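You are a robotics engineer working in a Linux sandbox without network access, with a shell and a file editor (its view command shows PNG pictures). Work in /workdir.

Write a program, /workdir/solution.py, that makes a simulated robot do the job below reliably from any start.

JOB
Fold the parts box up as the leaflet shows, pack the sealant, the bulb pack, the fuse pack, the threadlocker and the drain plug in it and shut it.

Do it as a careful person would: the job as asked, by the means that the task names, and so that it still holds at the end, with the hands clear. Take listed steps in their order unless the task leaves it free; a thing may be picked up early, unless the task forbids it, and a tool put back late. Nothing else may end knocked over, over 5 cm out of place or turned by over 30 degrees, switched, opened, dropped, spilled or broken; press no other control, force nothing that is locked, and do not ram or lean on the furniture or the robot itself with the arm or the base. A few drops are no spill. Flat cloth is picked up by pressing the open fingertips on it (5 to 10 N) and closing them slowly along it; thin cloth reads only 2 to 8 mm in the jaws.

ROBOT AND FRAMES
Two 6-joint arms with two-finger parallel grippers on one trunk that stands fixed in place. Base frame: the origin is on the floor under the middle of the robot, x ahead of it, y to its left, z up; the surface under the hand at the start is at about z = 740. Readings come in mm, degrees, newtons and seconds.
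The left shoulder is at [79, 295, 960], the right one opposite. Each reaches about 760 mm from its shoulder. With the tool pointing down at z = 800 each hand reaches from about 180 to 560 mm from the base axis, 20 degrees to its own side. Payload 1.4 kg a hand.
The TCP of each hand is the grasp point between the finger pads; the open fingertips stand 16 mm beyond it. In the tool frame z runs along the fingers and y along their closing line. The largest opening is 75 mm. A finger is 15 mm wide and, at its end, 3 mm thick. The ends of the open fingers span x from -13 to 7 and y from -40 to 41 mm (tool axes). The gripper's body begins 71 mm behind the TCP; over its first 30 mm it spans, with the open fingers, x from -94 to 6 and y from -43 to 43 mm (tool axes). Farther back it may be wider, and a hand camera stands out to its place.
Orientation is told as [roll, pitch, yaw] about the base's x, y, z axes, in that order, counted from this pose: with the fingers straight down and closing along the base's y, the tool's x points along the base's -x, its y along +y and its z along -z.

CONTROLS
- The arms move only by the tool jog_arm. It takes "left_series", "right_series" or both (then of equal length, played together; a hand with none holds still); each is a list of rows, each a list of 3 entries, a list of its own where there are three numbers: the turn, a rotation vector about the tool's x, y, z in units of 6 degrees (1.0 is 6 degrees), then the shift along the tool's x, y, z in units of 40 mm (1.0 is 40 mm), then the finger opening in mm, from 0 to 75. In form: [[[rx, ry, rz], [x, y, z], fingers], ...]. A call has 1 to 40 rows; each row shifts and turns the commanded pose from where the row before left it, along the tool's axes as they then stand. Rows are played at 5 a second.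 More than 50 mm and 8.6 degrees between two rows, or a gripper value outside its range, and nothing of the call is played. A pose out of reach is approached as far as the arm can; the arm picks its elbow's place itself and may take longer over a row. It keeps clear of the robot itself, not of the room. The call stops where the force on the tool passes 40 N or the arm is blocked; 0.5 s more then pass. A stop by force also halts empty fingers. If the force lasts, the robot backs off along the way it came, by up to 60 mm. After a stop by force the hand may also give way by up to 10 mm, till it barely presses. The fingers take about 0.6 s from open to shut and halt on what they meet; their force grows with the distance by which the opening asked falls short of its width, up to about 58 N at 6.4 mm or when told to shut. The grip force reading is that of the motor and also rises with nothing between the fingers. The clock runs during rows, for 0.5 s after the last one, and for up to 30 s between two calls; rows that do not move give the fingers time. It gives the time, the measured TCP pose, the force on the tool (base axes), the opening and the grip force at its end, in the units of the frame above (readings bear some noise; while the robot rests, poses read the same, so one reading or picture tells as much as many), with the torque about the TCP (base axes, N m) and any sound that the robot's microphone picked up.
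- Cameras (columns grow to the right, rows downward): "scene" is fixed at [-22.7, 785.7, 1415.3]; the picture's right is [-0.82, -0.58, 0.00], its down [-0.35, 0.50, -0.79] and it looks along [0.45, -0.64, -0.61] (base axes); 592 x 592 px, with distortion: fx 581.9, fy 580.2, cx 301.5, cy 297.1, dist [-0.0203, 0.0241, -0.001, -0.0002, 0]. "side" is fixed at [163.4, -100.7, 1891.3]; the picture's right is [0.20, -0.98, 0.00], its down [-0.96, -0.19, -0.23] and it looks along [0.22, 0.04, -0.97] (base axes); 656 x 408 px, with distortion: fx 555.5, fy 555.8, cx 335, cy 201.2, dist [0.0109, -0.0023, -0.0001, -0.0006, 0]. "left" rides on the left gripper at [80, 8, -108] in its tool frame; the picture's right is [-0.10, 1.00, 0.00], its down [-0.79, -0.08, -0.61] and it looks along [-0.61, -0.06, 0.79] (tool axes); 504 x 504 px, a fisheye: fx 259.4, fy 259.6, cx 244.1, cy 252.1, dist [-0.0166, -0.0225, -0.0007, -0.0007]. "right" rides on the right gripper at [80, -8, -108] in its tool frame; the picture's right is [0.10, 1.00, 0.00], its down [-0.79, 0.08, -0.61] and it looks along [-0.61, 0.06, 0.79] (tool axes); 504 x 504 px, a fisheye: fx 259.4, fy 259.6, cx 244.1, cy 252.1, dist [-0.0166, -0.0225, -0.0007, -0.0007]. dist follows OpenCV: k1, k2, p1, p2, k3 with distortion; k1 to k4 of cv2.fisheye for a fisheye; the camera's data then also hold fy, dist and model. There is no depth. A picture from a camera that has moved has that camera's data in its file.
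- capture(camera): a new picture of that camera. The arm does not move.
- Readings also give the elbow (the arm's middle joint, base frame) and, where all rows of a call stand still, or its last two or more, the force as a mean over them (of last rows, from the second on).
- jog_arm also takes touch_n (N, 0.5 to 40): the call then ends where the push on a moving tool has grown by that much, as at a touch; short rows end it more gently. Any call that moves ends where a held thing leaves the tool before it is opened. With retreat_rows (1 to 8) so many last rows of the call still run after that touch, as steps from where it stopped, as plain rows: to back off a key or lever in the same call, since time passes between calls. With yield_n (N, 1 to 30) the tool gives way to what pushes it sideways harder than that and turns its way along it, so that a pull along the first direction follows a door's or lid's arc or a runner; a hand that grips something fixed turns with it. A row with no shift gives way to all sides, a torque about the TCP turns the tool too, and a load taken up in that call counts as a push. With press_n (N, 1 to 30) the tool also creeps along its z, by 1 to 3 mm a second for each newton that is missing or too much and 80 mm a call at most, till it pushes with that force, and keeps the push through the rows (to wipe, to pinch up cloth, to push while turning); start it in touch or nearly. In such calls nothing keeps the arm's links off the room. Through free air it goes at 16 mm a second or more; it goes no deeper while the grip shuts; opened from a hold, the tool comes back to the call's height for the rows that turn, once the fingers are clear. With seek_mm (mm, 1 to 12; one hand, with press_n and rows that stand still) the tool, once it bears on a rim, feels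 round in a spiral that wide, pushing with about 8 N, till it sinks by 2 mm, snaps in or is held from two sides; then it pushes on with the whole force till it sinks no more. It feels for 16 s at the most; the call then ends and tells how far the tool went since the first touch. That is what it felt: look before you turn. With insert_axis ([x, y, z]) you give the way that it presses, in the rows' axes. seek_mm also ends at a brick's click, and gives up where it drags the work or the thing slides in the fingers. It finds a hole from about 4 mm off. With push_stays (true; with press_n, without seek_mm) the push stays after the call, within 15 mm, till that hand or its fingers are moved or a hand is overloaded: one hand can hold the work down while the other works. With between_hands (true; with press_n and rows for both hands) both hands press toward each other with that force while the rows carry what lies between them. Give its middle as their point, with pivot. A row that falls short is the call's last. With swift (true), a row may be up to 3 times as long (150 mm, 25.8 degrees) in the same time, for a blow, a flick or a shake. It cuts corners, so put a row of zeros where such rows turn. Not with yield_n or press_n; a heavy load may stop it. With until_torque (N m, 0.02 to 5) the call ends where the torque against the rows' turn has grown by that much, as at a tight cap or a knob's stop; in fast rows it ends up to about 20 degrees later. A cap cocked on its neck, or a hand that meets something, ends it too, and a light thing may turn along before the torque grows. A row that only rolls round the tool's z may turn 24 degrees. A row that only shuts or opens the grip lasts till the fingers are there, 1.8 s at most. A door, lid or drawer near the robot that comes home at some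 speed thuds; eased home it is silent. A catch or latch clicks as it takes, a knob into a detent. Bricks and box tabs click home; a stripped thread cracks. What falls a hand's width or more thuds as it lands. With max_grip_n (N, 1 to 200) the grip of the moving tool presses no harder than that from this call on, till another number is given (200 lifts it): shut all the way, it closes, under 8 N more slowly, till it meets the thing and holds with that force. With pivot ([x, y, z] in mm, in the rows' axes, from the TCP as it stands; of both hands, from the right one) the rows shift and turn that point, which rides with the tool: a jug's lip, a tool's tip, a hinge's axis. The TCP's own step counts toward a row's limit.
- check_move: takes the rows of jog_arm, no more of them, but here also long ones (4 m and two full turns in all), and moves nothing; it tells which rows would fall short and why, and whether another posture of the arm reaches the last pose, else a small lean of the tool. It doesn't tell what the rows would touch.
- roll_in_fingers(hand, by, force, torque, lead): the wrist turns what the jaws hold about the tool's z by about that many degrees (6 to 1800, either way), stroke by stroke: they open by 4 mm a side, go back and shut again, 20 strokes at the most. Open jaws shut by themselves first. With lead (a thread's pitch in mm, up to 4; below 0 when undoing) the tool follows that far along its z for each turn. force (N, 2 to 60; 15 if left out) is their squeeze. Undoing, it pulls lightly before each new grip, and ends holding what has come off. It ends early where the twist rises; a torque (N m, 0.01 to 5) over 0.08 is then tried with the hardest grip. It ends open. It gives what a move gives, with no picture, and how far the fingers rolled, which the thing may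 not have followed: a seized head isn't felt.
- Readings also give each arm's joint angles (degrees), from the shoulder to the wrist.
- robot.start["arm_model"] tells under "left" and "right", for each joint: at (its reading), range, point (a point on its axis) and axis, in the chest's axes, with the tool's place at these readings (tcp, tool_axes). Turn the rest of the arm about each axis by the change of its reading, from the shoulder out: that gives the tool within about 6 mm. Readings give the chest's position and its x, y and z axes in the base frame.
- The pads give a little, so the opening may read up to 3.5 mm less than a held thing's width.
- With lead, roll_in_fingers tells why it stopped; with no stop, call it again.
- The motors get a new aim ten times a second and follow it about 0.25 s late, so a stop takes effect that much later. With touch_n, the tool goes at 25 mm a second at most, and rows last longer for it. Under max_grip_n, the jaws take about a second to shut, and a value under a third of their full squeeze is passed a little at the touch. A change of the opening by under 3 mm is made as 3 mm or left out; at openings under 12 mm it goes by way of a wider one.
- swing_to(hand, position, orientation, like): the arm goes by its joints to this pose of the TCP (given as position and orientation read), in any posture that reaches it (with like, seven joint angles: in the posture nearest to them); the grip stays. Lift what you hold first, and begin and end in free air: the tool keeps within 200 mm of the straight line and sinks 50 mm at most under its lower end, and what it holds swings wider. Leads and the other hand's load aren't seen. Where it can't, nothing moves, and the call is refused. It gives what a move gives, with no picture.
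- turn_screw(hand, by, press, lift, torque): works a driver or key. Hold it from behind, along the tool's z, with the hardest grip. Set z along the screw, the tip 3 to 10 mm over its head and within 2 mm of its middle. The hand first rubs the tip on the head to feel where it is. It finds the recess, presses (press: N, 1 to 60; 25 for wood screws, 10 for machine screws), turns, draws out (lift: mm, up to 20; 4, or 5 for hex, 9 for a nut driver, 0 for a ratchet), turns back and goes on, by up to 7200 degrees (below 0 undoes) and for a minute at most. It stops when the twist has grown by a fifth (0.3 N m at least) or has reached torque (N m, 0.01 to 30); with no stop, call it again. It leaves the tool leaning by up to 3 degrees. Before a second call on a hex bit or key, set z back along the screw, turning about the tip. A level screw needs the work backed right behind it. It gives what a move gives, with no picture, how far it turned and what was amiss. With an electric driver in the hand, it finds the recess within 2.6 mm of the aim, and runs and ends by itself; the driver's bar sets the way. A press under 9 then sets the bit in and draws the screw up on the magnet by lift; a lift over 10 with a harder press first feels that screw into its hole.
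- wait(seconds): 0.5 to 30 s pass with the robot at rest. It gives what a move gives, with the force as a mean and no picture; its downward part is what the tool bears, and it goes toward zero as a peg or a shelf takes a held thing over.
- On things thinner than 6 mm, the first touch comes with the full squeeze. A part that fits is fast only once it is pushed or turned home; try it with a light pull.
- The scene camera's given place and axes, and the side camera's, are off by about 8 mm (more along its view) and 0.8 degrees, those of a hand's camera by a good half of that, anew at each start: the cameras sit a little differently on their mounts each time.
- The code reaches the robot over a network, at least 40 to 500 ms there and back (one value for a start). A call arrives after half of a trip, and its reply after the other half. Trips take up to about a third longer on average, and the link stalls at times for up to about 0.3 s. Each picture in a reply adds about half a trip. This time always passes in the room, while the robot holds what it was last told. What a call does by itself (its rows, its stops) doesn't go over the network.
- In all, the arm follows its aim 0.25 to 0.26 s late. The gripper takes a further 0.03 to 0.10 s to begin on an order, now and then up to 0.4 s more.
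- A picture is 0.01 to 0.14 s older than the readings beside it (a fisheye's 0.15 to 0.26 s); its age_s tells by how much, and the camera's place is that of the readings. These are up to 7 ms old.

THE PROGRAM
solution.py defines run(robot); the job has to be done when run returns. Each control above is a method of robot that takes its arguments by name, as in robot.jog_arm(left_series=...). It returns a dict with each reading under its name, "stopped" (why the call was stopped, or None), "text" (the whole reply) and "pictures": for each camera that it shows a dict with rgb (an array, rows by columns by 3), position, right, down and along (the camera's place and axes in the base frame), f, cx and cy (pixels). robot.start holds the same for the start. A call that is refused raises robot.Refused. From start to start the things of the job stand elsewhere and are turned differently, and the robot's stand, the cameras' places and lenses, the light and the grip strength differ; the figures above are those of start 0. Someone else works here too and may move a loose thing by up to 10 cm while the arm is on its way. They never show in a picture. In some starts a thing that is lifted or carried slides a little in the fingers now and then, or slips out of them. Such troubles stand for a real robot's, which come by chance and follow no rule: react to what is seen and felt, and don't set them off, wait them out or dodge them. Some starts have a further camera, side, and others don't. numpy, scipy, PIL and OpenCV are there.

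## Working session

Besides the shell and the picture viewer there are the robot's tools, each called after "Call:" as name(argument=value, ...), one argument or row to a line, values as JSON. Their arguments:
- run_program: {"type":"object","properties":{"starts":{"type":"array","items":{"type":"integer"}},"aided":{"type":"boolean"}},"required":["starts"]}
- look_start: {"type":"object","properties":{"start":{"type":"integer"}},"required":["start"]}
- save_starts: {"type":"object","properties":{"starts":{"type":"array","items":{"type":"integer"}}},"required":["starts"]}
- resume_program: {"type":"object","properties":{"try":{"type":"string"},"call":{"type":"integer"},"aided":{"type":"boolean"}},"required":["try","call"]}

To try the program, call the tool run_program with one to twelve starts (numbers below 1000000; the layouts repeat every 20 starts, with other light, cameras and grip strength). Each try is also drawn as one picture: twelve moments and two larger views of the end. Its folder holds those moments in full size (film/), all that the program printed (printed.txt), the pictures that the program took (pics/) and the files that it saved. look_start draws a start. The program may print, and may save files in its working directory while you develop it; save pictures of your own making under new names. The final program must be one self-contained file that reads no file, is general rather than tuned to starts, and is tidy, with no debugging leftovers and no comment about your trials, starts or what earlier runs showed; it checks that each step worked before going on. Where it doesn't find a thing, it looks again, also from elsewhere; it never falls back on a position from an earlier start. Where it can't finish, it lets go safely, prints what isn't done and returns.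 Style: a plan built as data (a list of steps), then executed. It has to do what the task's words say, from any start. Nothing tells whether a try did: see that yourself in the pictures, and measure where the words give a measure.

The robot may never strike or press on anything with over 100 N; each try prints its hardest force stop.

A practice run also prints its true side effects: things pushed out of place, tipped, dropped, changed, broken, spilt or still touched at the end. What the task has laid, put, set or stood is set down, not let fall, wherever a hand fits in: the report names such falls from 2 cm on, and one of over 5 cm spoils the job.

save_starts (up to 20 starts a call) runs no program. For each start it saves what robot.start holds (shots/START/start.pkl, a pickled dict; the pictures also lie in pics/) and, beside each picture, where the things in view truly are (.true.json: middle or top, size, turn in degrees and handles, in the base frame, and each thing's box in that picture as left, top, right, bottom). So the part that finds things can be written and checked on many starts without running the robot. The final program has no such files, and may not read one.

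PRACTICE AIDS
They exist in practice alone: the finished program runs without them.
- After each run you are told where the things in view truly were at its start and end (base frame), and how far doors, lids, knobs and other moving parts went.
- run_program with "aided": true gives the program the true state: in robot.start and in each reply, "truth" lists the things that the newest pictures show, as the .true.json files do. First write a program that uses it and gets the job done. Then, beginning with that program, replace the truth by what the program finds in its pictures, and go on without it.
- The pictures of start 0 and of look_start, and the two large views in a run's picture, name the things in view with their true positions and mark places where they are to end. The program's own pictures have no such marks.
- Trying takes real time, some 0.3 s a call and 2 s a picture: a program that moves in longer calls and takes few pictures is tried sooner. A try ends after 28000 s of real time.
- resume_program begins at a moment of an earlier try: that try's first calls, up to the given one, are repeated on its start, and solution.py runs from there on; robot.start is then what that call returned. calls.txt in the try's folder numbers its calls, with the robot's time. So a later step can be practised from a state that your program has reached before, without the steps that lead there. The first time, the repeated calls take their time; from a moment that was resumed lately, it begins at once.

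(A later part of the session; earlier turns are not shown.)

```bash
cd /workdir/dev; python cm1.py; sed -n '/^\[27\]/,$p' ../runs/105_start98/notes.txt | cut -c1-120; python lg.py 105_start98 555 567 pics 320
```

```text
280
bright med 167.56 193l:120.71 108r:135.28 5r:136.92 1r:137.62 109r:138.14 ... 202l:211.01 163r:211.22 176l:214.64 144l:216.75 171r:238.96
warm med 0.01 94r:-0.49 217l:-0.15 186r:-0.11 207l:-0.10 140l:-0.10 ... 147l:0.10 114l:0.10 201r:0.11 132l:0.11 204l:0.11
green med 0.02 207r:-0.04 100l:-0.01 2r:-0.00 137r:-0.00 103l:-0.00 ... 193l:0.04 197l:0.04 4r:0.04 11r:0.04 94r:0.09
noise med 1.64 193l:0.76 13l:0.83 113l:0.86 152l:0.90 11l:0.90 ... 129l:2.79 16r:2.81 189r:2.86 198r:2.94 173r:2.98
sharp med 2.09 120r:1.69 200l:1.69 203r:1.69 176l:1.70 155l:1.70 ... 143r:2.54 215l:2.56 148r:2.58 12r:2.58 149l:2.59
f med 259.40 0l:259.40 0r:259.40 1l:259.40 1r:259.40 2l:259.40 ... 217r:259.40 218l:259.40 218r:259.40 219l:259.40 219r:259.40
sat med 0.00 1l:0.00 1r:0.00 5r:0.00 11r:0.00 13l:0.00 ... 158l:0.11 203l:0.11 202l:0.12 11l:0.13 171r:0.20
[27] @541 t1235 lift the lid [380, 27] 1
  #555 ok 105/0.83 e [-4, -3] BW13
[28] @555 t1270 raise the lid [378, 29] 1
  #561 NO 67/0.59 e [-15, -4] BW39
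  #563 ok 76/0.81 e [-1, -3] BW78
[29] @563 t1296 tuck the lid in [381, 29] 2
  #568 NO 107/0.43 e [6, -1]
  #570 NO 140/0.51 e [0, -3]
  #572 NO 102/0.51 e [-19, 0]
  #574 ok 103/0.71 e [-9, 2]
     scores [81, 40]
  #602 ok 150/0.91 e [1, 3] BW88 lid87(88)
[30] @602 t1364 press the lid home [383, 35] 2
     scores [93, 52]
  #611 ok 173/0.89 e [3, 2] BW88 lid91(92)
```

View /workdir/v/m.png

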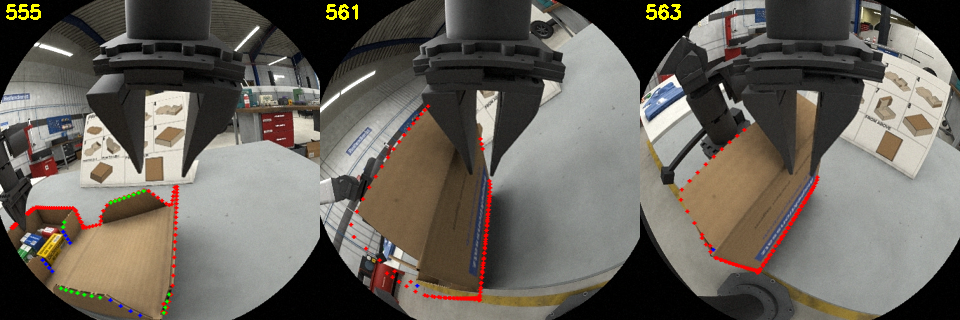

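```bash
cd /workdir/dev; cat > /tmp/e5.py <<'EOF'
from ed import *
sub('p6','''for wall in (80, 65, 50, 38)),
                        step=15, still=2)
''','''for wall in (80, 65, 50, 38)),
                        self.pushing_lid(36, 10, 136, 30), step=15, still=2)
        self.box.angles = self.box.angles | {"back wall": 39.0, "lid": 10.0}
''')
sub('p5','''        self.box = None
''','''        self.box = None
        self.states = []                                # those that the box was last sought in
''')
sub('p5','''        """Looks at the box from where the hand is, and from above if that is not clear."""
        if from_here and self.sees_box(view_of(self.shoot(arm)), states):
            return
        views, known = [], self.box.pose
''','''        """Looks at the box from where the hand is. If that is not clear, it looks from above,
        and allows that the creases last folded have moved again."""
        self.states = states or self.states
        if from_here and self.sees_box(view_of(self.shoot(arm)), states):
            return
        views, known, states = [], self.box.pose, states or [{}, *self.states]
''')
sub('/workdir/dev/dj.py',"        job.hold=getattr","        job.bench.__dict__.setdefault('states',[])\n        job.hold=getattr")
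EOF
PYTHONPATH=. python /tmp/e5.py; sed -i "s/max(2.3,s.g\[h\])/max(2.3,s.g[h])/" lib.py; (python dry2.py 17 | grep "==\|raise_back\|shut\|TROU" & python dry2.py 18 | grep "==\|raise_back\|shut\|TROU"; wait); ./use.sh dev
```

```text
== 17 station [333, -38]
  tight left shut_lid 1807 {'box': (-11, '')}
== 18 station [370, 38]
  tight right shut_lid 1807 {'box': (-11, '')}
3 solution.py
```

Call:
run_program(
  starts=[94,96,171,193,144,176,163,202,198],
  aided=true,
)

```text
start 94: the program ran to its end; ended at 1251 s after 603 calls; force stops 0; side effects: none; picture: runs/112_start94/film.png
truly, at the start (base frame, mm): parts box middle [334.0, 32.0, 741.0], turned -17.0 degrees; sealant middle [492.0, -147.0, 751.0], turned -99.0 degrees; parts box inside top [334.0, 33.0, 743.0], turned -17.0 degrees; bulb pack middle [298.0, -254.0, 751.0], turned 112.0 degrees; fuse pack middle [416.0, -240.0, 749.0], turned 92.0 degrees; threadlocker middle [281.0, 497.0, 750.0], turned -114.0 degrees; drain plug middle [494.0, 399.0, 751.0], turned 122.0 degrees; parts box wall top middle [294.0, -101.0, 741.0], turned to -0.0 degrees (shut 90.0, open 0.0); parts box inner wall middle [286.0, -129.0, 741.0], turned to -0.0 degrees (shut 90.0, open 0.0); parts box front wall middle [303.0, -72.0, 741.0], turned to -0.0 degrees (shut 90.0, open 0.0); parts box right front ear middle [425.0, -108.0, 741.0], turned to -0.0 degrees (shut 90.0, open 0.0); parts box left back ear middle [242.0, 172.0, 741.0], turned to 0.0 degrees (shut 90.0, open 0.0); parts box back wall middle [365.0, 135.0, 741.0], turned to -0.0 degrees (shut 90.0, open 0.0); parts box left front ear middle [180.0, -34.0, 741.0], turned to -0.0 degrees (shut 90.0, open 0.0); parts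 box left lid wing middle [283.0, 271.0, 741.0], turned to 0.0 degrees (shut 90.0, open 0.0); parts box left side middle [211.0, 69.0, 741.0], turned to 0.0 degrees (shut 90.0, open 0.0)
truly, at the end (base frame, mm): parts box middle [373.0, -35.0, 741.0], turned 0.0 degrees; parts box inside top [373.0, -33.0, 743.0], turned 0.0 degrees; bulb pack middle [378.0, -53.0, 754.0], turned -90.0 degrees; fuse pack middle [323.0, -54.0, 752.0], turned 0.0 degrees; parts box wall top middle [372.0, -113.0, 795.0], turned to 88.3 degrees (shut 90.0, open 0.0); parts box front wall middle [372.0, -116.0, 768.0], turned to 89.5 degrees (shut 90.0, open 0.0); parts box left front ear middle [300.0, -112.0, 768.0], turned to 89.6 degrees (shut 90.0, open 0.0); parts box inner wall middle [372.0, -109.0, 769.0], turned to 90.9 degrees (shut 90.0, open 0.0); parts box lid flap middle [372.0, -105.0, 773.0], turned to 87.5 degrees (shut 90.0, open 0.0); parts box right front ear middle [444.0, -114.0, 768.0], turned to 89.6 degrees (shut 90.0, open 0.0); parts box back wall middle [373.0, 48.0, 768.0], turned to 87.6 degrees (shut 90.0, open 0.0); parts box left back ear middle [301.0, 44.0, 768.0], turned to 89.5 degrees (shut 90.0, open 0.0); parts box lid middle [373.0, -27.0, 795.0], turned to 92.2 degrees (shut 90.0, open 0.0); parts box left lid wing middle [277.0, -30.0, 774.0], turned to 94.8 degrees (shut 90.0, open 0.0); parts box left side middle [271.0, -34.0, 768.0], turned to 90.2 degrees (shut 90.0, open 0.0); parts box right back ear middle [445.0, 43.0, 768.0], turned to 89.5 degrees (shut 90.0, open 0.0)
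truly, parts that move: parts box wall top turns from 90 (shut) to 0 (open) degrees: -0 at the start, -0 to 98.1 on the way, 88.3 at the end; parts box inner wall turns from 90 (shut) to 0 (open) degrees: -0 at the start, -0 to 111 on the way, 90.9 at the end; parts box front wall turns from 90 (shut) to 0 (open) degrees: -0 at the start, -0.1 to 90.5 on the way, 89.5 at the end; parts box right front ear turns from 90 (shut) to 0 (open) degrees: -0 at the start, -69.8 to 150.6 on the way, 89.6 at the end; parts box left back ear turns from 90 (shut) to 0 (open) degrees: 0 at the start, -73.1 to 155.8 on the way, 89.5 at the end; parts box back wall turns from 90 (shut) to 0 (open) degrees: -0 at the start, -1.2 to 87.6 on the way, 87.6 at the end; parts box left front ear turns from 90 (shut) to 0 (open) degrees: -0 at the start, -69.2 to 151.4 on the way, 89.6 at the end; parts box left lid wing turns from 90 (shut) to 0 (open) degrees: 0 at the start, 0 to 172 on the way, 94.8 at the end
fails [] left [] t 1251

start 96: the program ran to its end; ended at 1281 s after 592 calls; force stops 0; side effects: none; picture: runs/112_start96/film.png
truly, at the start (base frame, mm): parts box middle [384.0, 9.0, 741.0], turned -9.0 degrees; sealant middle [285.0, -258.0, 751.0], turned 161.0 degrees; parts box inside top [384.0, 11.0, 743.0], turned -9.0 degrees; bulb pack middle [405.0, -269.0, 751.0], turned -140.0 degrees; fuse pack middle [425.0, -374.0, 749.0], turned -123.0 degrees; threadlocker middle [415.0, 492.0, 750.0], turned 54.0 degrees; drain plug middle [496.0, 460.0, 751.0], turned 87.0 degrees; parts box left lid wing middle [302.0, 240.0, 741.0], turned to 0.0 degrees (shut 90.0, open 0.0); parts box lid middle [418.0, 218.0, 741.0], turned to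 0.0 degrees (shut 90.0, open 0.0); parts box left back ear middle [275.0, 136.0, 741.0], turned to 0.0 degrees (shut 90.0, open 0.0); parts box back wall middle [401.0, 116.0, 741.0], turned to -0.0 degrees (shut 90.0, open 0.0); parts box wall top middle [362.0, -127.0, 741.0], turned to -0.0 degrees (shut 90.0, open 0.0); parts box front wall middle [367.0, -98.0, 741.0], turned to -0.0 degrees (shut 90.0, open 0.0); parts box inner wall middle [357.0, -156.0, 741.0], turned to -0.0 degrees (shut 90.0, open 0.0); parts box left front ear middle [241.0, -77.0, 741.0], turned to -0.0 degrees (shut 90.0, open 0.0); parts box lid flap middle [433.0, 315.0, 741.0], turned to 0.0 degrees (shut 90.0, open 0.0)
truly, at the end (base frame, mm): parts box middle [372.0, -33.0, 741.0], turned -1.0 degrees; sealant middle [358.0, 22.0, 754.0], turned 179.0 degrees; parts box inside top [372.0, -31.0, 743.0], turned -1.0 degrees; bulb pack middle [377.0, -53.0, 754.0], turned -91.0 degrees; fuse pack middle [322.0, -51.0, 752.0], turned 180.0 degrees; threadlocker middle [426.0, -45.0, 753.0], turned -91.0 degrees; drain plug middle [327.0, -12.0, 754.0], turned -3.0 degrees; parts box wall top middle [371.0, -111.0, 795.0], turned to 87.5 degrees (shut 90.0, open 0.0); parts box front wall middle [370.0, -115.0, 768.0], turned to 89.5 degrees (shut 90.0, open 0.0); parts box left front ear middle [298.0, -109.0, 768.0], turned to 89.6 degrees (shut 90.0, open 0.0); parts box inner wall middle [371.0, -107.0, 769.0], turned to 91.8 degrees (shut 90.0, open 0.0); parts box lid flap middle [371.0, -103.0, 773.0], turned to 87.4 degrees (shut 90.0, open 0.0); parts box right front ear middle [442.0, -113.0, 768.0], turned to 89.6 degrees (shut 90.0, open 0.0); parts box back wall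 middle [374.0, 50.0, 768.0], turned to 87.6 degrees (shut 90.0, open 0.0); parts box left back ear middle [302.0, 47.0, 768.0], turned to 89.5 degrees (shut 90.0, open 0.0); parts box lid middle [373.0, -26.0, 795.0], turned to 92.2 degrees (shut 90.0, open 0.0)
truly, parts that move: parts box left lid wing turns from 90 (shut) to 0 (open) degrees: 0 at the start, 0 to 172 on the way, 95.5 at the end; parts box lid turns from 90 (shut) to 0 (open) degrees: 0 at the start, -0.8 to 92.2 on the way, 92.2 at the end; parts box left back ear turns from 90 (shut) to 0 (open) degrees: 0 at the start, -72 to 155.5 on the way, 89.5 at the end; parts box back wall turns from 90 (shut) to 0 (open) degrees: -0 at the start, -1.1 to 87.6 on the way, 87.6 at the end; parts box wall top turns from 90 (shut) to 0 (open) degrees: -0 at the start, -0 to 97.7 on the way, 87.5 at the end; parts box front wall turns from 90 (shut) to 0 (open) degrees: -0 at the start, -0.1 to 90.5 on the way, 89.5 at the end; parts box inner wall turns from 90 (shut) to 0 (open) degrees: -0 at the start, -0 to 111.8 on the way, 91.8 at the end; parts box left front ear turns from 90 (shut) to 0 (open) degrees: -0 at the start, -68.7 to 151.3 on the way, 89.6 at the end
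fails [] left [] t 1281

start 171: the program ran to its end; ended at 1229 s after 563 calls; force stops 0; side effects: none; picture: runs/112_start171/film.png
truly, at the start (base frame, mm): parts box middle [433.0, 45.0, 741.0], turned 29.0 degrees; sealant middle [704.0, -301.0, 751.0], turned 166.0 degrees; parts box inside top [432.0, 46.0, 743.0], turned 29.0 degrees; bulb pack middle [315.0, -259.0, 751.0], turned 129.0 degrees; fuse pack middle [591.0, -386.0, 749.0], turned 58.0 degrees; threadlocker middle [343.0, 450.0, 750.0], turned -27.0 degrees; drain plug middle [463.0, 432.0, 751.0], turned 25.0 degrees; parts box lid flap middle [280.0, 315.0, 741.0], turned to 0.0 degrees (shut 90.0, open 0.0); parts box right lid wing middle [429.0, 289.0, 741.0], turned to 0.0 degrees (shut 90.0, open 0.0); parts box lid middle [329.0, 229.0, 741.0], turned to 0.0 degrees (shut 90.0, open 0.0); parts box left lid wing middle [225.0, 174.0, 741.0], turned to 0.0 degrees (shut 90.0, open 0.0); parts box back wall middle [379.0, 139.0, 741.0], turned to -0.0 degrees (shut 90.0, open 0.0); parts box right back ear middle [491.0, 201.0, 741.0], turned to 0.0 degrees (shut 90.0, open 0.0); parts box left front ear middle [374.0, -112.0, 741.0], turned to -0.0 degrees (shut 90.0, open 0.0)
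truly, at the end (base frame, mm): parts box middle [379.0, -26.0, 741.0], turned -1.0 degrees; sealant middle [386.0, 30.0, 754.0], turned 180.0 degrees; parts box inside top [379.0, -25.0, 743.0], turned -1.0 degrees; bulb pack middle [383.0, -46.0, 754.0], turned -90.0 degrees; fuse pack middle [331.0, -45.0, 752.0], turned 0.0 degrees; threadlocker middle [433.0, -40.0, 753.0], turned -92.0 degrees; drain plug middle [333.0, -8.0, 754.0], turned -66.0 degrees; parts box wall top middle [377.0, -105.0, 795.0], turned to 89.1 degrees (shut 90.0, open 0.0); parts box front wall middle [377.0, -108.0, 768.0], turned to 89.5 degrees (shut 90.0, open 0.0); parts box left front ear middle [305.0, -103.0, 768.0], turned to 89.6 degrees (shut 90.0, open 0.0); parts box inner wall middle [377.0, -101.0, 769.0], turned to 90.2 degrees (shut 90.0, open 0.0); parts box lid flap middle [377.0, -96.0, 772.0], turned to 87.3 degrees (shut 90.0, open 0.0); parts box right front ear middle [449.0, -106.0, 768.0], turned to 89.6 degrees (shut 90.0, open 0.0); parts box left back ear middle [308.0, 53.0, 768.0], turned to 89.5 degrees (shut 90.0, open 0.0); parts box back wall middle [380.0, 56.0, 768.0], turned to 87.6 degrees (shut 90.0, open 0.0); parts box lid middle [379.0, -19.0, 794.0], turned to 92.4 degrees (shut 90.0, open 0.0)
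truly, parts that move: parts box lid flap turns from 90 (shut) to 0 (open) degrees: 0 at the start, -5 to 116.2 on the way, 87.3 at the end; parts box right lid wing turns from 90 (shut) to 0 (open) degrees: 0 at the start, 0 to 172 on the way, 97 at the end; parts box lid turns from 90 (shut) to 0 (open) degrees: 0 at the start, -0.9 to 92.4 on the way, 92.4 at the end; parts box left lid wing turns from 90 (shut) to 0 (open) degrees: 0 at the start, 0 to 172 on the way, 95.1 at the end; parts box back wall turns from 90 (shut) to 0 (open) degrees: -0 at the start, -1.2 to 87.6 on the way, 87.6 at the end; parts box right back ear turns from 90 (shut) to 0 (open) degrees: 0 at the start, -74.7 to 155 on the way, 88.6 at the end; parts box left front ear turns from 90 (shut) to 0 (open) degrees: -0 at the start, -71.2 to 151.8 on the way, 89.6 at the end; parts box left side turns from 90 (shut) to 0 (open) degrees: 0 at the start, 0 to 159.4 on the way, 90.6 at the end
fails [] left [] t 1229

start 193: the program ran to its end; ended at 1514 s after 598 calls; force stops 0; side effects: none; picture: runs/112_start193/film.png
truly, at the start (base frame, mm): parts box middle [391.0, -147.0, 741.0], turned 14.0 degrees; sealant middle [238.0, -336.0, 751.0], turned -82.0 degrees; parts box inside top [391.0, -145.0, 743.0], turned 14.0 degrees; bulb pack middle [632.0, -450.0, 751.0], turned -46.0 degrees; fuse pack middle [368.0, -441.0, 749.0], turned 86.0 degrees; threadlocker middle [576.0, 255.0, 750.0], turned -77.0 degrees; drain plug middle [437.0, 315.0, 751.0], turned 55.0 degrees; parts box lid flap middle [315.0, 154.0, 741.0], turned to 0.0 degrees (shut 90.0, open 0.0); parts box left front ear middle [294.0, -282.0, 741.0], turned to -0.0 degrees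 (shut 90.0, open 0.0); parts box lid middle [339.0, 58.0, 741.0], turned to 0.0 degrees (shut 90.0, open 0.0); parts box right lid wing middle [452.0, 90.0, 741.0], turned to 0.0 degrees (shut 90.0, open 0.0); parts box inner wall middle [432.0, -309.0, 741.0], turned to -0.0 degrees (shut 90.0, open 0.0); parts box wall top middle [425.0, -280.0, 741.0], turned to -0.0 degrees (shut 90.0, open 0.0); parts box left lid wing middle [225.0, 33.0, 741.0], turned to 0.0 degrees (shut 90.0, open 0.0); parts box front wall middle [418.0, -251.0, 741.0], turned to -0.0 degrees (shut 90.0, open 0.0); parts box left side middle [267.0, -178.0, 741.0], turned to 0.0 degrees (shut 90.0, open 0.0)
truly, at the end (base frame, mm): parts box middle [369.0, -41.0, 741.0], turned -2.0 degrees; sealant middle [360.0, 13.0, 754.0], turned -2.0 degrees; parts box inside top [369.0, -39.0, 743.0], turned -2.0 degrees; bulb pack middle [375.0, -60.0, 754.0], turned 89.0 degrees; fuse pack middle [320.0, -60.0, 752.0], turned 179.0 degrees; threadlocker middle [423.0, -56.0, 753.0], turned -92.0 degrees; drain plug middle [324.0, -22.0, 754.0], turned -35.0 degrees; parts box wall top middle [366.0, -119.0, 795.0], turned to 87.2 degrees (shut 90.0, open 0.0); parts box front wall middle [366.0, -123.0, 768.0], turned to 89.5 degrees (shut 90.0, open 0.0); parts box inner wall middle [367.0, -116.0, 769.0], turned to 92.1 degrees (shut 90.0, open 0.0); parts box left front ear middle [295.0, -117.0, 768.0], turned to 89.6 degrees (shut 90.0, open 0.0); parts box lid flap middle [367.0, -111.0, 773.0], turned to 87.5 degrees (shut 90.0, open 0.0); parts box right front ear middle [439.0, -122.0, 768.0], turned to 89.6 degrees (shut 90.0, open 0.0); parts box lid middle [369.0, -34.0, 795.0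], turned to 92.2 degrees (shut 90.0, open 0.0); parts box back wall middle [372.0, 42.0, 768.0], turned to 87.6 degrees (shut 90.0, open 0.0); parts box left back ear middle [300.0, 40.0, 768.0], turned to 89.5 degrees (shut 90.0, open 0.0)
truly, parts that move: parts box lid flap turns from 90 (shut) to 0 (open) degrees: 0 at the start, -5.1 to 113.3 on the way, 87.5 at the end; parts box left front ear turns from 90 (shut) to 0 (open) degrees: -0 at the start, -69.3 to 151.8 on the way, 89.6 at the end; parts box lid turns from 90 (shut) to 0 (open) degrees: 0 at the start, -1.1 to 92.2 on the way, 92.2 at the end; parts box right lid wing turns from 90 (shut) to 0 (open) degrees: 0 at the start, 0 to 172 on the way, 98.2 at the end; parts box inner wall turns from 90 (shut) to 0 (open) degrees: -0 at the start, -0 to 111.7 on the way, 92.1 at the end; parts box wall top turns from 90 (shut) to 0 (open) degrees: -0 at the start, -0.4 to 95.3 on the way, 87.2 at the end; parts box left lid wing turns from 90 (shut) to 0 (open) degrees: 0 at the start, 0 to 172 on the way, 97 at the end; parts box front wall turns from 90 (shut) to 0 (open) degrees: -0 at the start, -0.1 to 90.5 on the way, 89.5 at the end
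fails [25] left [] t 1514

start 144: the program ran to its end; ended at 1249 s after 594 calls; force stops 0; side effects: none; picture: runs/112_start144/film.png
truly, at the start (base frame, mm): parts box middle [482.0, 3.0, 741.0], turned -2.0 degrees; sealant middle [426.0, -310.0, 751.0], turned -28.0 degrees; parts box inside top [482.0, 5.0, 743.0], turned -2.0 degrees; bulb pack middle [319.0, -212.0, 751.0], turned -124.0 degrees; fuse pack middle [498.0, -396.0, 749.0], turned 148.0 degrees; threadlocker middle [237.0, 324.0, 750.0], turned -104.0 degrees; drain plug middle [349.0, 532.0, 751.0], turned -120.0 degrees; parts box left back ear middle [358.0, 115.0, 741.0], turned to 0.0 degrees (shut 90.0, open 0.0); parts box left side middle [354.0, 7.0, 741.0], turned to 0.0 degrees (shut 90.0, open 0.0); parts box left lid wing middle [372.0, 222.0, 741.0], turned to 0.0 degrees (shut 90.0, open 0.0); parts box back wall middle [486.0, 111.0, 741.0], turned to -0.0 degrees (shut 90.0, open 0.0); parts box left front ear middle [351.0, -100.0, 741.0], turned to -0.0 degrees (shut 90.0, open 0.0); parts box lid middle [489.0, 214.0, 741.0], turned to 0.0 degrees (shut 90.0, open 0.0); parts box lid flap middle [492.0, 313.0, 741.0], turned to 0.0 degrees (shut 90.0, open 0.0); parts box front wall middle [479.0, -105.0, 741.0], turned to -0.0 degrees (shut 90.0, open 0.0); parts box wall top middle [478.0, -135.0, 741.0], turned to -0.0 degrees (shut 90.0, open 0.0)
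truly, at the end (base frame, mm): parts box middle [377.0, -30.0, 741.0], turned -1.0 degrees; sealant middle [363.0, 25.0, 754.0], turned -1.0 degrees; bulb pack middle [380.0, -50.0, 754.0], turned -91.0 degrees; fuse pack middle [324.0, -49.0, 752.0], turned 179.0 degrees; threadlocker middle [430.0, -13.0, 753.0], turned 88.0 degrees; drain plug middle [329.0, -12.0, 754.0], turned 148.0 degrees; parts box wall top middle [375.0, -108.0, 795.0], turned to 89.6 degrees (shut 90.0, open 0.0); parts box front wall middle [375.0, -112.0, 768.0], turned to 89.5 degrees (shut 90.0, open 0.0); parts box left front ear middle [303.0, -107.0, 768.0], turned to 89.6 degrees (shut 90.0, open 0.0); parts box inner wall middle [375.0, -105.0, 768.0], turned to 90.0 degrees (shut 90.0, open 0.0); parts box lid flap middle [375.0, -100.0, 773.0], turned to 87.1 degrees (shut 90.0, open 0.0); parts box right front ear middle [447.0, -110.0, 768.0], turned to 89.6 degrees (shut 90.0, open 0.0); parts box left back ear middle [306.0, 50.0, 768.0], turned to 89.5 degrees (shut 90.0, open 0.0); parts box back wall middle [378.0, 53.0, 768.0], turned to 87.6 degrees (shut 90.0, open 0.0); parts box lid middle [377.0, -23.0, 795.0], turned to 92.3 degrees (shut 90.0, open 0.0); parts box left lid wing middle [281.0, -24.0, 774.0], turned to 94.9 degrees (shut 90.0, open 0.0)
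truly, parts that move: parts box left back ear turns from 90 (shut) to 0 (open) degrees: 0 at the start, -72.4 to 156.1 on the way, 89.5 at the end; parts box left side turns from 90 (shut) to 0 (open) degrees: 0 at the start, 0 to 159 on the way, 90 at the end; parts box left lid wing turns from 90 (shut) to 0 (open) degrees: 0 at the start, 0 to 172 on the way, 94.9 at the end; parts box back wall turns from 90 (shut) to 0 (open) degrees: -0 at the start, -0.8 to 87.6 on the way, 87.6 at the end; parts box left front ear turns from 90 (shut) to 0 (open) degrees: -0 at the start, -69.8 to 151.3 on the way, 89.6 at the end; parts box lid turns from 90 (shut) to 0 (open) degrees: 0 at the start, -1.2 to 92.3 on the way, 92.3 at the end; parts box lid flap turns from 90 (shut) to 0 (open) degrees: 0 at the start, -5.6 to 111.3 on the way, 87.1 at the end; parts box front wall turns from 90 (shut) to 0 (open) degrees: -0 at the start, -0.1 to 90.5 on the way, 89.5 at the end
fails [] left [] t 1249

start 176: the program ran to its end; ended at 1209 s after 576 calls; force stops 0; side effects: none; picture: runs/112_start176/film.png
truly, at the start (base frame, mm): parts box middle [384.0, 9.0, 741.0], turned -9.0 degrees; sealant middle [285.0, -258.0, 751.0], turned 161.0 degrees; parts box inside top [384.0, 11.0, 743.0], turned -9.0 degrees; bulb pack middle [405.0, -269.0, 751.0], turned -140.0 degrees; fuse pack middle [425.0, -374.0, 749.0], turned -123.0 degrees; threadlocker middle [415.0, 492.0, 750.0], turned 54.0 degrees; drain plug middle [496.0, 460.0, 751.0], turned 87.0 degrees; parts box inner wall middle [357.0, -156.0, 741.0], turned to -0.0 degrees (shut 90.0, open 0.0); parts box wall top middle [362.0, -127.0, 741.0], turned to -0.0 degrees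 (shut 90.0, open 0.0); parts box front wall middle [367.0, -98.0, 741.0], turned to -0.0 degrees (shut 90.0, open 0.0); parts box right front ear middle [493.0, -117.0, 741.0], turned to -0.0 degrees (shut 90.0, open 0.0); parts box left front ear middle [241.0, -77.0, 741.0], turned to -0.0 degrees (shut 90.0, open 0.0); parts box left back ear middle [275.0, 136.0, 741.0], turned to 0.0 degrees (shut 90.0, open 0.0); parts box left lid wing middle [302.0, 240.0, 741.0], turned to 0.0 degrees (shut 90.0, open 0.0); parts box back wall middle [401.0, 116.0, 741.0], turned to -0.0 degrees (shut 90.0, open 0.0); parts box left side middle [258.0, 30.0, 741.0], turned to 0.0 degrees (shut 90.0, open 0.0)
truly, at the end (base frame, mm): parts box middle [374.0, -28.0, 741.0], turned 1.0 degrees; sealant middle [359.0, 27.0, 754.0], turned -179.0 degrees; parts box inside top [374.0, -26.0, 743.0], turned 1.0 degrees; bulb pack middle [379.0, -46.0, 754.0], turned -88.0 degrees; fuse pack middle [323.0, -49.0, 752.0], turned -179.0 degrees; threadlocker middle [428.0, -39.0, 753.0], turned -89.0 degrees; drain plug middle [327.0, -9.0, 754.0], turned 1.0 degrees; parts box wall top middle [375.0, -106.0, 795.0], turned to 89.3 degrees (shut 90.0, open 0.0); parts box left front ear middle [303.0, -107.0, 768.0], turned to 89.6 degrees (shut 90.0, open 0.0); parts box front wall middle [375.0, -110.0, 768.0], turned to 89.5 degrees (shut 90.0, open 0.0); parts box inner wall middle [375.0, -102.0, 769.0], turned to 89.9 degrees (shut 90.0, open 0.0); parts box lid flap middle [375.0, -98.0, 773.0], turned to 87.4 degrees (shut 90.0, open 0.0); parts box right front ear middle [447.0, -105.0, 768.0], turned to 89.6 degrees (shut 90.0, open 0.0); parts box back wall middle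 [373.0, 55.0, 768.0], turned to 87.6 degrees (shut 90.0, open 0.0); parts box left back ear middle [301.0, 50.0, 768.0], turned to 89.5 degrees (shut 90.0, open 0.0); parts box lid middle [374.0, -21.0, 795.0], turned to 92.3 degrees (shut 90.0, open 0.0)
truly, parts that move: parts box inner wall turns from 90 (shut) to 0 (open) degrees: -0 at the start, -0 to 110.2 on the way, 89.9 at the end; parts box wall top turns from 90 (shut) to 0 (open) degrees: -0 at the start, -0.3 to 97.8 on the way, 89.3 at the end; parts box front wall turns from 90 (shut) to 0 (open) degrees: -0 at the start, -0.1 to 90.5 on the way, 89.5 at the end; parts box right front ear turns from 90 (shut) to 0 (open) degrees: -0 at the start, -70.1 to 150.9 on the way, 89.6 at the end; parts box left front ear turns from 90 (shut) to 0 (open) degrees: -0 at the start, -70 to 151.9 on the way, 89.6 at the end; parts box left back ear turns from 90 (shut) to 0 (open) degrees: 0 at the start, -73.1 to 156 on the way, 89.5 at the end; parts box left lid wing turns from 90 (shut) to 0 (open) degrees: 0 at the start, 0 to 172 on the way, 94.8 at the end; parts box back wall turns from 90 (shut) to 0 (open) degrees: -0 at the start, -1.3 to 87.6 on the way, 87.6 at the end
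fails [] left [] t 1209

start 163: the program ran to its end; ended at 1298 s after 566 calls; force stops 0; side effects: none; picture: runs/112_start163/film.png
truly, at the start (base frame, mm): parts box middle [343.0, -167.0, 741.0], turned 3.0 degrees; sealant middle [563.0, -510.0, 751.0], turned 130.0 degrees; parts box inside top [343.0, -165.0, 743.0], turned 3.0 degrees; bulb pack middle [400.0, -453.0, 751.0], turned -69.0 degrees; fuse pack middle [684.0, -387.0, 749.0], turned 164.0 degrees; threadlocker middle [479.0, 202.0, 750.0], turned 177.0 degrees; drain plug middle [560.0, 269.0, 751.0], turned 148.0 degrees; parts box lid flap middle [330.0, 143.0, 741.0], turned to 0.0 degrees (shut 90.0, open 0.0); parts box left front ear middle [220.0, -280.0, 741.0], turned to -0.0 degrees (shut 90.0, open 0.0); parts box inner wall middle [350.0, -334.0, 741.0], turned to -0.0 degrees (shut 90.0, open 0.0); parts box wall top middle [349.0, -305.0, 741.0], turned to -0.0 degrees (shut 90.0, open 0.0); parts box lid middle [334.0, 44.0, 741.0], turned to 0.0 degrees (shut 90.0, open 0.0); parts box front wall middle [348.0, -275.0, 741.0], turned to -0.0 degrees (shut 90.0, open 0.0); parts box left lid wing middle [216.0, 42.0, 741.0], turned to 0.0 degrees (shut 90.0, open 0.0); parts box right lid wing middle [451.0, 53.0, 741.0], turned to 0.0 degrees (shut 90.0, open 0.0); parts box left side middle [215.0, -172.0, 741.0], turned to 0.0 degrees (shut 90.0, open 0.0)
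truly, at the end (base frame, mm): parts box middle [371.0, -42.0, 741.0], turned -2.0 degrees; sealant middle [359.0, 13.0, 754.0], turned 178.0 degrees; parts box inside top [371.0, -40.0, 743.0], turned -2.0 degrees; bulb pack middle [375.0, -63.0, 754.0], turned 88.0 degrees; fuse pack middle [318.0, -61.0, 752.0], turned 178.0 degrees; threadlocker middle [426.0, -25.0, 753.0], turned 88.0 degrees; parts box wall top middle [368.0, -120.0, 795.0], turned to 88.5 degrees (shut 90.0, open 0.0); parts box front wall middle [368.0, -124.0, 768.0], turned to 89.5 degrees (shut 90.0, open 0.0); parts box left front ear middle [296.0, -118.0, 768.0], turned to 89.6 degrees (shut 90.0, open 0.0); parts box inner wall middle [368.0, -117.0, 769.0], turned to 90.8 degrees (shut 90.0, open 0.0); parts box lid flap middle [368.0, -112.0, 773.0], turned to 87.4 degrees (shut 90.0, open 0.0); parts box right front ear middle [440.0, -123.0, 768.0], turned to 89.6 degrees (shut 90.0, open 0.0); parts box lid middle [371.0, -35.0, 795.0], turned to 92.3 degrees (shut 90.0, open 0.0); parts box back wall middle [373.0, 41.0, 768.0], turned to 87.6 degrees (shut 90.0, open 0.0); parts box left back ear middle [301.0, 39.0, 768.0], turned to 89.5 degrees (shut 90.0, open 0.0); parts box left lid wing middle [276.0, -35.0, 774.0], turned to 95.8 degrees (shut 90.0, open 0.0)
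truly, parts that move: parts box lid flap turns from 90 (shut) to 0 (open) degrees: 0 at the start, -4.9 to 114 on the way, 87.4 at the end; parts box left front ear turns from 90 (shut) to 0 (open) degrees: -0 at the start, -69.4 to 151.9 on the way, 89.6 at the end; parts box inner wall turns from 90 (shut) to 0 (open) degrees: -0 at the start, -0 to 110.1 on the way, 90.8 at the end; parts box wall top turns from 90 (shut) to 0 (open) degrees: -0 at the start, -0 to 97.9 on the way, 88.5 at the end; parts box lid turns from 90 (shut) to 0 (open) degrees: 0 at the start, -1.2 to 92.3 on the way, 92.3 at the end; parts box front wall turns from 90 (shut) to 0 (open) degrees: -0 at the start, -0.1 to 90.5 on the way, 89.5 at the end; parts box left lid wing turns from 90 (shut) to 0 (open) degrees: 0 at the start, 0 to 172 on the way, 95.8 at the end; parts box right lid wing turns from 90 (shut) to 0 (open) degrees: 0 at the start, 0 to 172 on the way, 97.6 at the end
fails [] left [] t 1298

start 202: the program ran to its end; ended at 1240 s after 592 calls; force stops 0; side effects: none; picture: runs/112_start202/film.png
truly, at the start (base frame, mm): parts box middle [470.0, -123.0, 741.0], turned 19.0 degrees; sealant middle [541.0, -396.0, 751.0], turned 0.0 degrees; parts box inside top [469.0, -122.0, 743.0], turned 19.0 degrees; bulb pack middle [395.0, -419.0, 751.0], turned 130.0 degrees; fuse pack middle [648.0, -480.0, 749.0], turned -171.0 degrees; threadlocker middle [433.0, 400.0, 750.0], turned 143.0 degrees; drain plug middle [523.0, 240.0, 751.0], turned -11.0 degrees; parts box lid flap middle [371.0, 170.0, 741.0], turned to 0.0 degrees (shut 90.0, open 0.0); parts box left front ear middle [383.0, -266.0, 741.0], turned to -0.0 degrees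 (shut 90.0, open 0.0); parts box lid middle [402.0, 77.0, 741.0], turned to 0.0 degrees (shut 90.0, open 0.0); parts box right lid wing middle [513.0, 118.0, 741.0], turned to 0.0 degrees (shut 90.0, open 0.0); parts box left lid wing middle [290.0, 43.0, 741.0], turned to 0.0 degrees (shut 90.0, open 0.0); parts box left side middle [348.0, -164.0, 741.0], turned to 0.0 degrees (shut 90.0, open 0.0)
truly, at the end (base frame, mm): parts box middle [374.0, -38.0, 741.0], turned -1.0 degrees; sealant middle [364.0, 17.0, 754.0], turned -1.0 degrees; parts box inside top [374.0, -36.0, 743.0], turned -1.0 degrees; bulb pack middle [378.0, -57.0, 754.0], turned -92.0 degrees; fuse pack middle [324.0, -56.0, 752.0], turned 179.0 degrees; threadlocker middle [429.0, -19.0, 753.0], turned 88.0 degrees; drain plug middle [328.0, -17.0, 754.0], turned -102.0 degrees; parts box wall top middle [372.0, -116.0, 795.0], turned to 88.6 degrees (shut 90.0, open 0.0); parts box front wall middle [372.0, -120.0, 768.0], turned to 89.5 degrees (shut 90.0, open 0.0); parts box left front ear middle [300.0, -114.0, 768.0], turned to 89.6 degrees (shut 90.0, open 0.0); parts box inner wall middle [372.0, -112.0, 769.0], turned to 90.8 degrees (shut 90.0, open 0.0); parts box lid flap middle [372.0, -108.0, 771.0], turned to 86.7 degrees (shut 90.0, open 0.0); parts box right front ear middle [444.0, -118.0, 768.0], turned to 89.6 degrees (shut 90.0, open 0.0); parts box lid middle [374.0, -31.0, 794.0], turned to 92.9 degrees (shut 90.0, open 0.0); parts box left back ear middle [304.0, 43.0, 768.0], turned to 89.5 degrees (shut 90.0, open 0.0); parts box back wall middle [376.0, 45.0, 768.0], turned to 87.7 degrees (shut 90.0, open 0.0)
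truly, parts that move: parts box lid flap turns from 90 (shut) to 0 (open) degrees: 0 at the start, -5.7 to 111.6 on the way, 86.7 at the end; parts box left front ear turns from 90 (shut) to 0 (open) degrees: -0 at the start, -70.4 to 151.2 on the way, 89.6 at the end; parts box lid turns from 90 (shut) to 0 (open) degrees: 0 at the start, -1.3 to 92.9 on the way, 92.9 at the end; parts box right lid wing turns from 90 (shut) to 0 (open) degrees: 0 at the start, 0 to 172 on the way, 97 at the end; parts box left lid wing turns from 90 (shut) to 0 (open) degrees: 0 at the start, 0 to 172 on the way, 95 at the end; parts box left side turns from 90 (shut) to 0 (open) degrees: 0 at the start, 0 to 158.8 on the way, 90.1 at the end; parts box wall top turns from 90 (shut) to 0 (open) degrees: -0 at the start, -0 to 98 on the way, 88.6 at the end; parts box front wall turns from 90 (shut) to 0 (open) degrees: -0 at the start, -1.1 to 90.5 on the way, 89.5 at the end
fails [] left [] t 1240

start 198: the program ran to its end; ended at 1360 s after 595 calls; force stops 0; side effects: none; picture: runs/112_start198/film.png
truly, at the start (base frame, mm): parts box middle [433.0, 39.0, 741.0], turned -176.0 degrees; sealant middle [579.0, -342.0, 751.0], turned 100.0 degrees; parts box inside top [433.0, 37.0, 743.0], turned -176.0 degrees; bulb pack middle [504.0, -471.0, 751.0], turned 134.0 degrees; fuse pack middle [667.0, -386.0, 749.0], turned 82.0 degrees; threadlocker middle [654.0, 346.0, 750.0], turned -84.0 degrees; drain plug middle [594.0, 447.0, 751.0], turned -119.0 degrees; parts box right lid wing middle [329.0, -183.0, 741.0], turned to 0.0 degrees (shut 90.0, open 0.0); parts box lid middle [446.0, -172.0, 741.0], turned to 0.0 degrees (shut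 90.0, open 0.0); parts box right back ear middle [312.0, -77.0, 741.0], turned to 0.0 degrees (shut 90.0, open 0.0); parts box back wall middle [439.0, -70.0, 741.0], turned to -0.0 degrees (shut 90.0, open 0.0); parts box lid flap middle [452.0, -271.0, 741.0], turned to 0.0 degrees (shut 90.0, open 0.0); parts box right side middle [305.0, 31.0, 741.0], turned to 0.0 degrees (shut 90.0, open 0.0); parts box left lid wing middle [563.0, -168.0, 741.0], turned to 0.0 degrees (shut 90.0, open 0.0); parts box left back ear middle [567.0, -61.0, 741.0], turned to 0.0 degrees (shut 90.0, open 0.0); parts box left side middle [561.0, 46.0, 741.0], turned to 0.0 degrees (shut 90.0, open 0.0)
truly, at the end (base frame, mm): parts box middle [385.0, 35.0, 741.0], turned -179.0 degrees; sealant middle [377.0, -18.0, 754.0], turned 1.0 degrees; parts box inside top [385.0, 33.0, 743.0], turned -179.0 degrees; bulb pack middle [389.0, 59.0, 754.0], turned -90.0 degrees; fuse pack middle [337.0, 58.0, 752.0], turned -178.0 degrees; threadlocker middle [437.0, 46.0, 753.0], turned 92.0 degrees; drain plug middle [337.0, 17.0, 754.0], turned 97.0 degrees; parts box wall top middle [383.0, 113.0, 795.0], turned to 88.3 degrees (shut 90.0, open 0.0); parts box front wall middle [383.0, 117.0, 768.0], turned to 89.5 degrees (shut 90.0, open 0.0); parts box right front ear middle [311.0, 111.0, 768.0], turned to 89.6 degrees (shut 90.0, open 0.0); parts box inner wall middle [383.0, 109.0, 769.0], turned to 90.9 degrees (shut 90.0, open 0.0); parts box lid flap middle [383.0, 105.0, 766.0], turned to 85.1 degrees (shut 90.0, open 0.0); parts box left front ear middle [455.0, 115.0, 768.0], turned to 89.6 degrees (shut 90.0, open 0.0); parts box right back ear middle [315.0, -45.0, 768.0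], turned to 89.5 degrees (shut 90.0, open 0.0); parts box back wall middle [387.0, -48.0, 768.0], turned to 87.8 degrees (shut 90.0, open 0.0); parts box lid middle [385.0, 28.0, 791.0], turned to 94.7 degrees (shut 90.0, open 0.0)
truly, parts that move: parts box right lid wing turns from 90 (shut) to 0 (open) degrees: 0 at the start, 0 to 172 on the way, 95.3 at the end; parts box lid turns from 90 (shut) to 0 (open) degrees: 0 at the start, -1.1 to 94.7 on the way, 94.7 at the end; parts box right back ear turns from 90 (shut) to 0 (open) degrees: 0 at the start, -71.8 to 155.1 on the way, 89.5 at the end; parts box back wall turns from 90 (shut) to 0 (open) degrees: -0 at the start, -1.2 to 87.8 on the way, 87.8 at the end; parts box lid flap turns from 90 (shut) to 0 (open) degrees: 0 at the start, -6.2 to 119.5 on the way, 85.1 at the end; parts box right side turns from 90 (shut) to 0 (open) degrees: 0 at the start, 0 to 158.8 on the way, 90.1 at the end; parts box left lid wing turns from 90 (shut) to 0 (open) degrees: 0 at the start, 0 to 172 on the way, 97.3 at the end; parts box left back ear turns from 90 (shut) to 0 (open) degrees: 0 at the start, -73.8 to 155.2 on the way, 89 at the end
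fails [] left [] t 1360
```

```bash
cd /workdir && cat dev/use.sh && wc -l src/*.py && ls runs | tail -12
```

```text
#!/bin/bash
# use.sh dev | final
cd /workdir
if [ "$1" = final ]; then python -c "
import sys; sys.path.insert(0,'dev'); import mk; open('solution.py','w').write(mk.source())"
else printf "import sys; sys.path.insert(0,'/workdir/dev')\nfrom dj import *\ndef run(robot): dev_run(robot$2)\n" > solution.py; fi
python -c "import solution" && wc -l solution.py
   222 src/p1_geometry.py
   123 src/p2_box.py
   478 src/p3_vision.py
    61 src/p45_calib.py
   189 src/p4_motion.py
   276 src/p5_bench.py
   493 src/p6_fold.py
   308 src/p7_pack.py
   203 src/p8_plan.py
  2353 total
105_start96
105_start97
105_start98
112_start144
112_start163
112_start171
112_start176
112_start193
112_start198
112_start202
112_start94
112_start96
```

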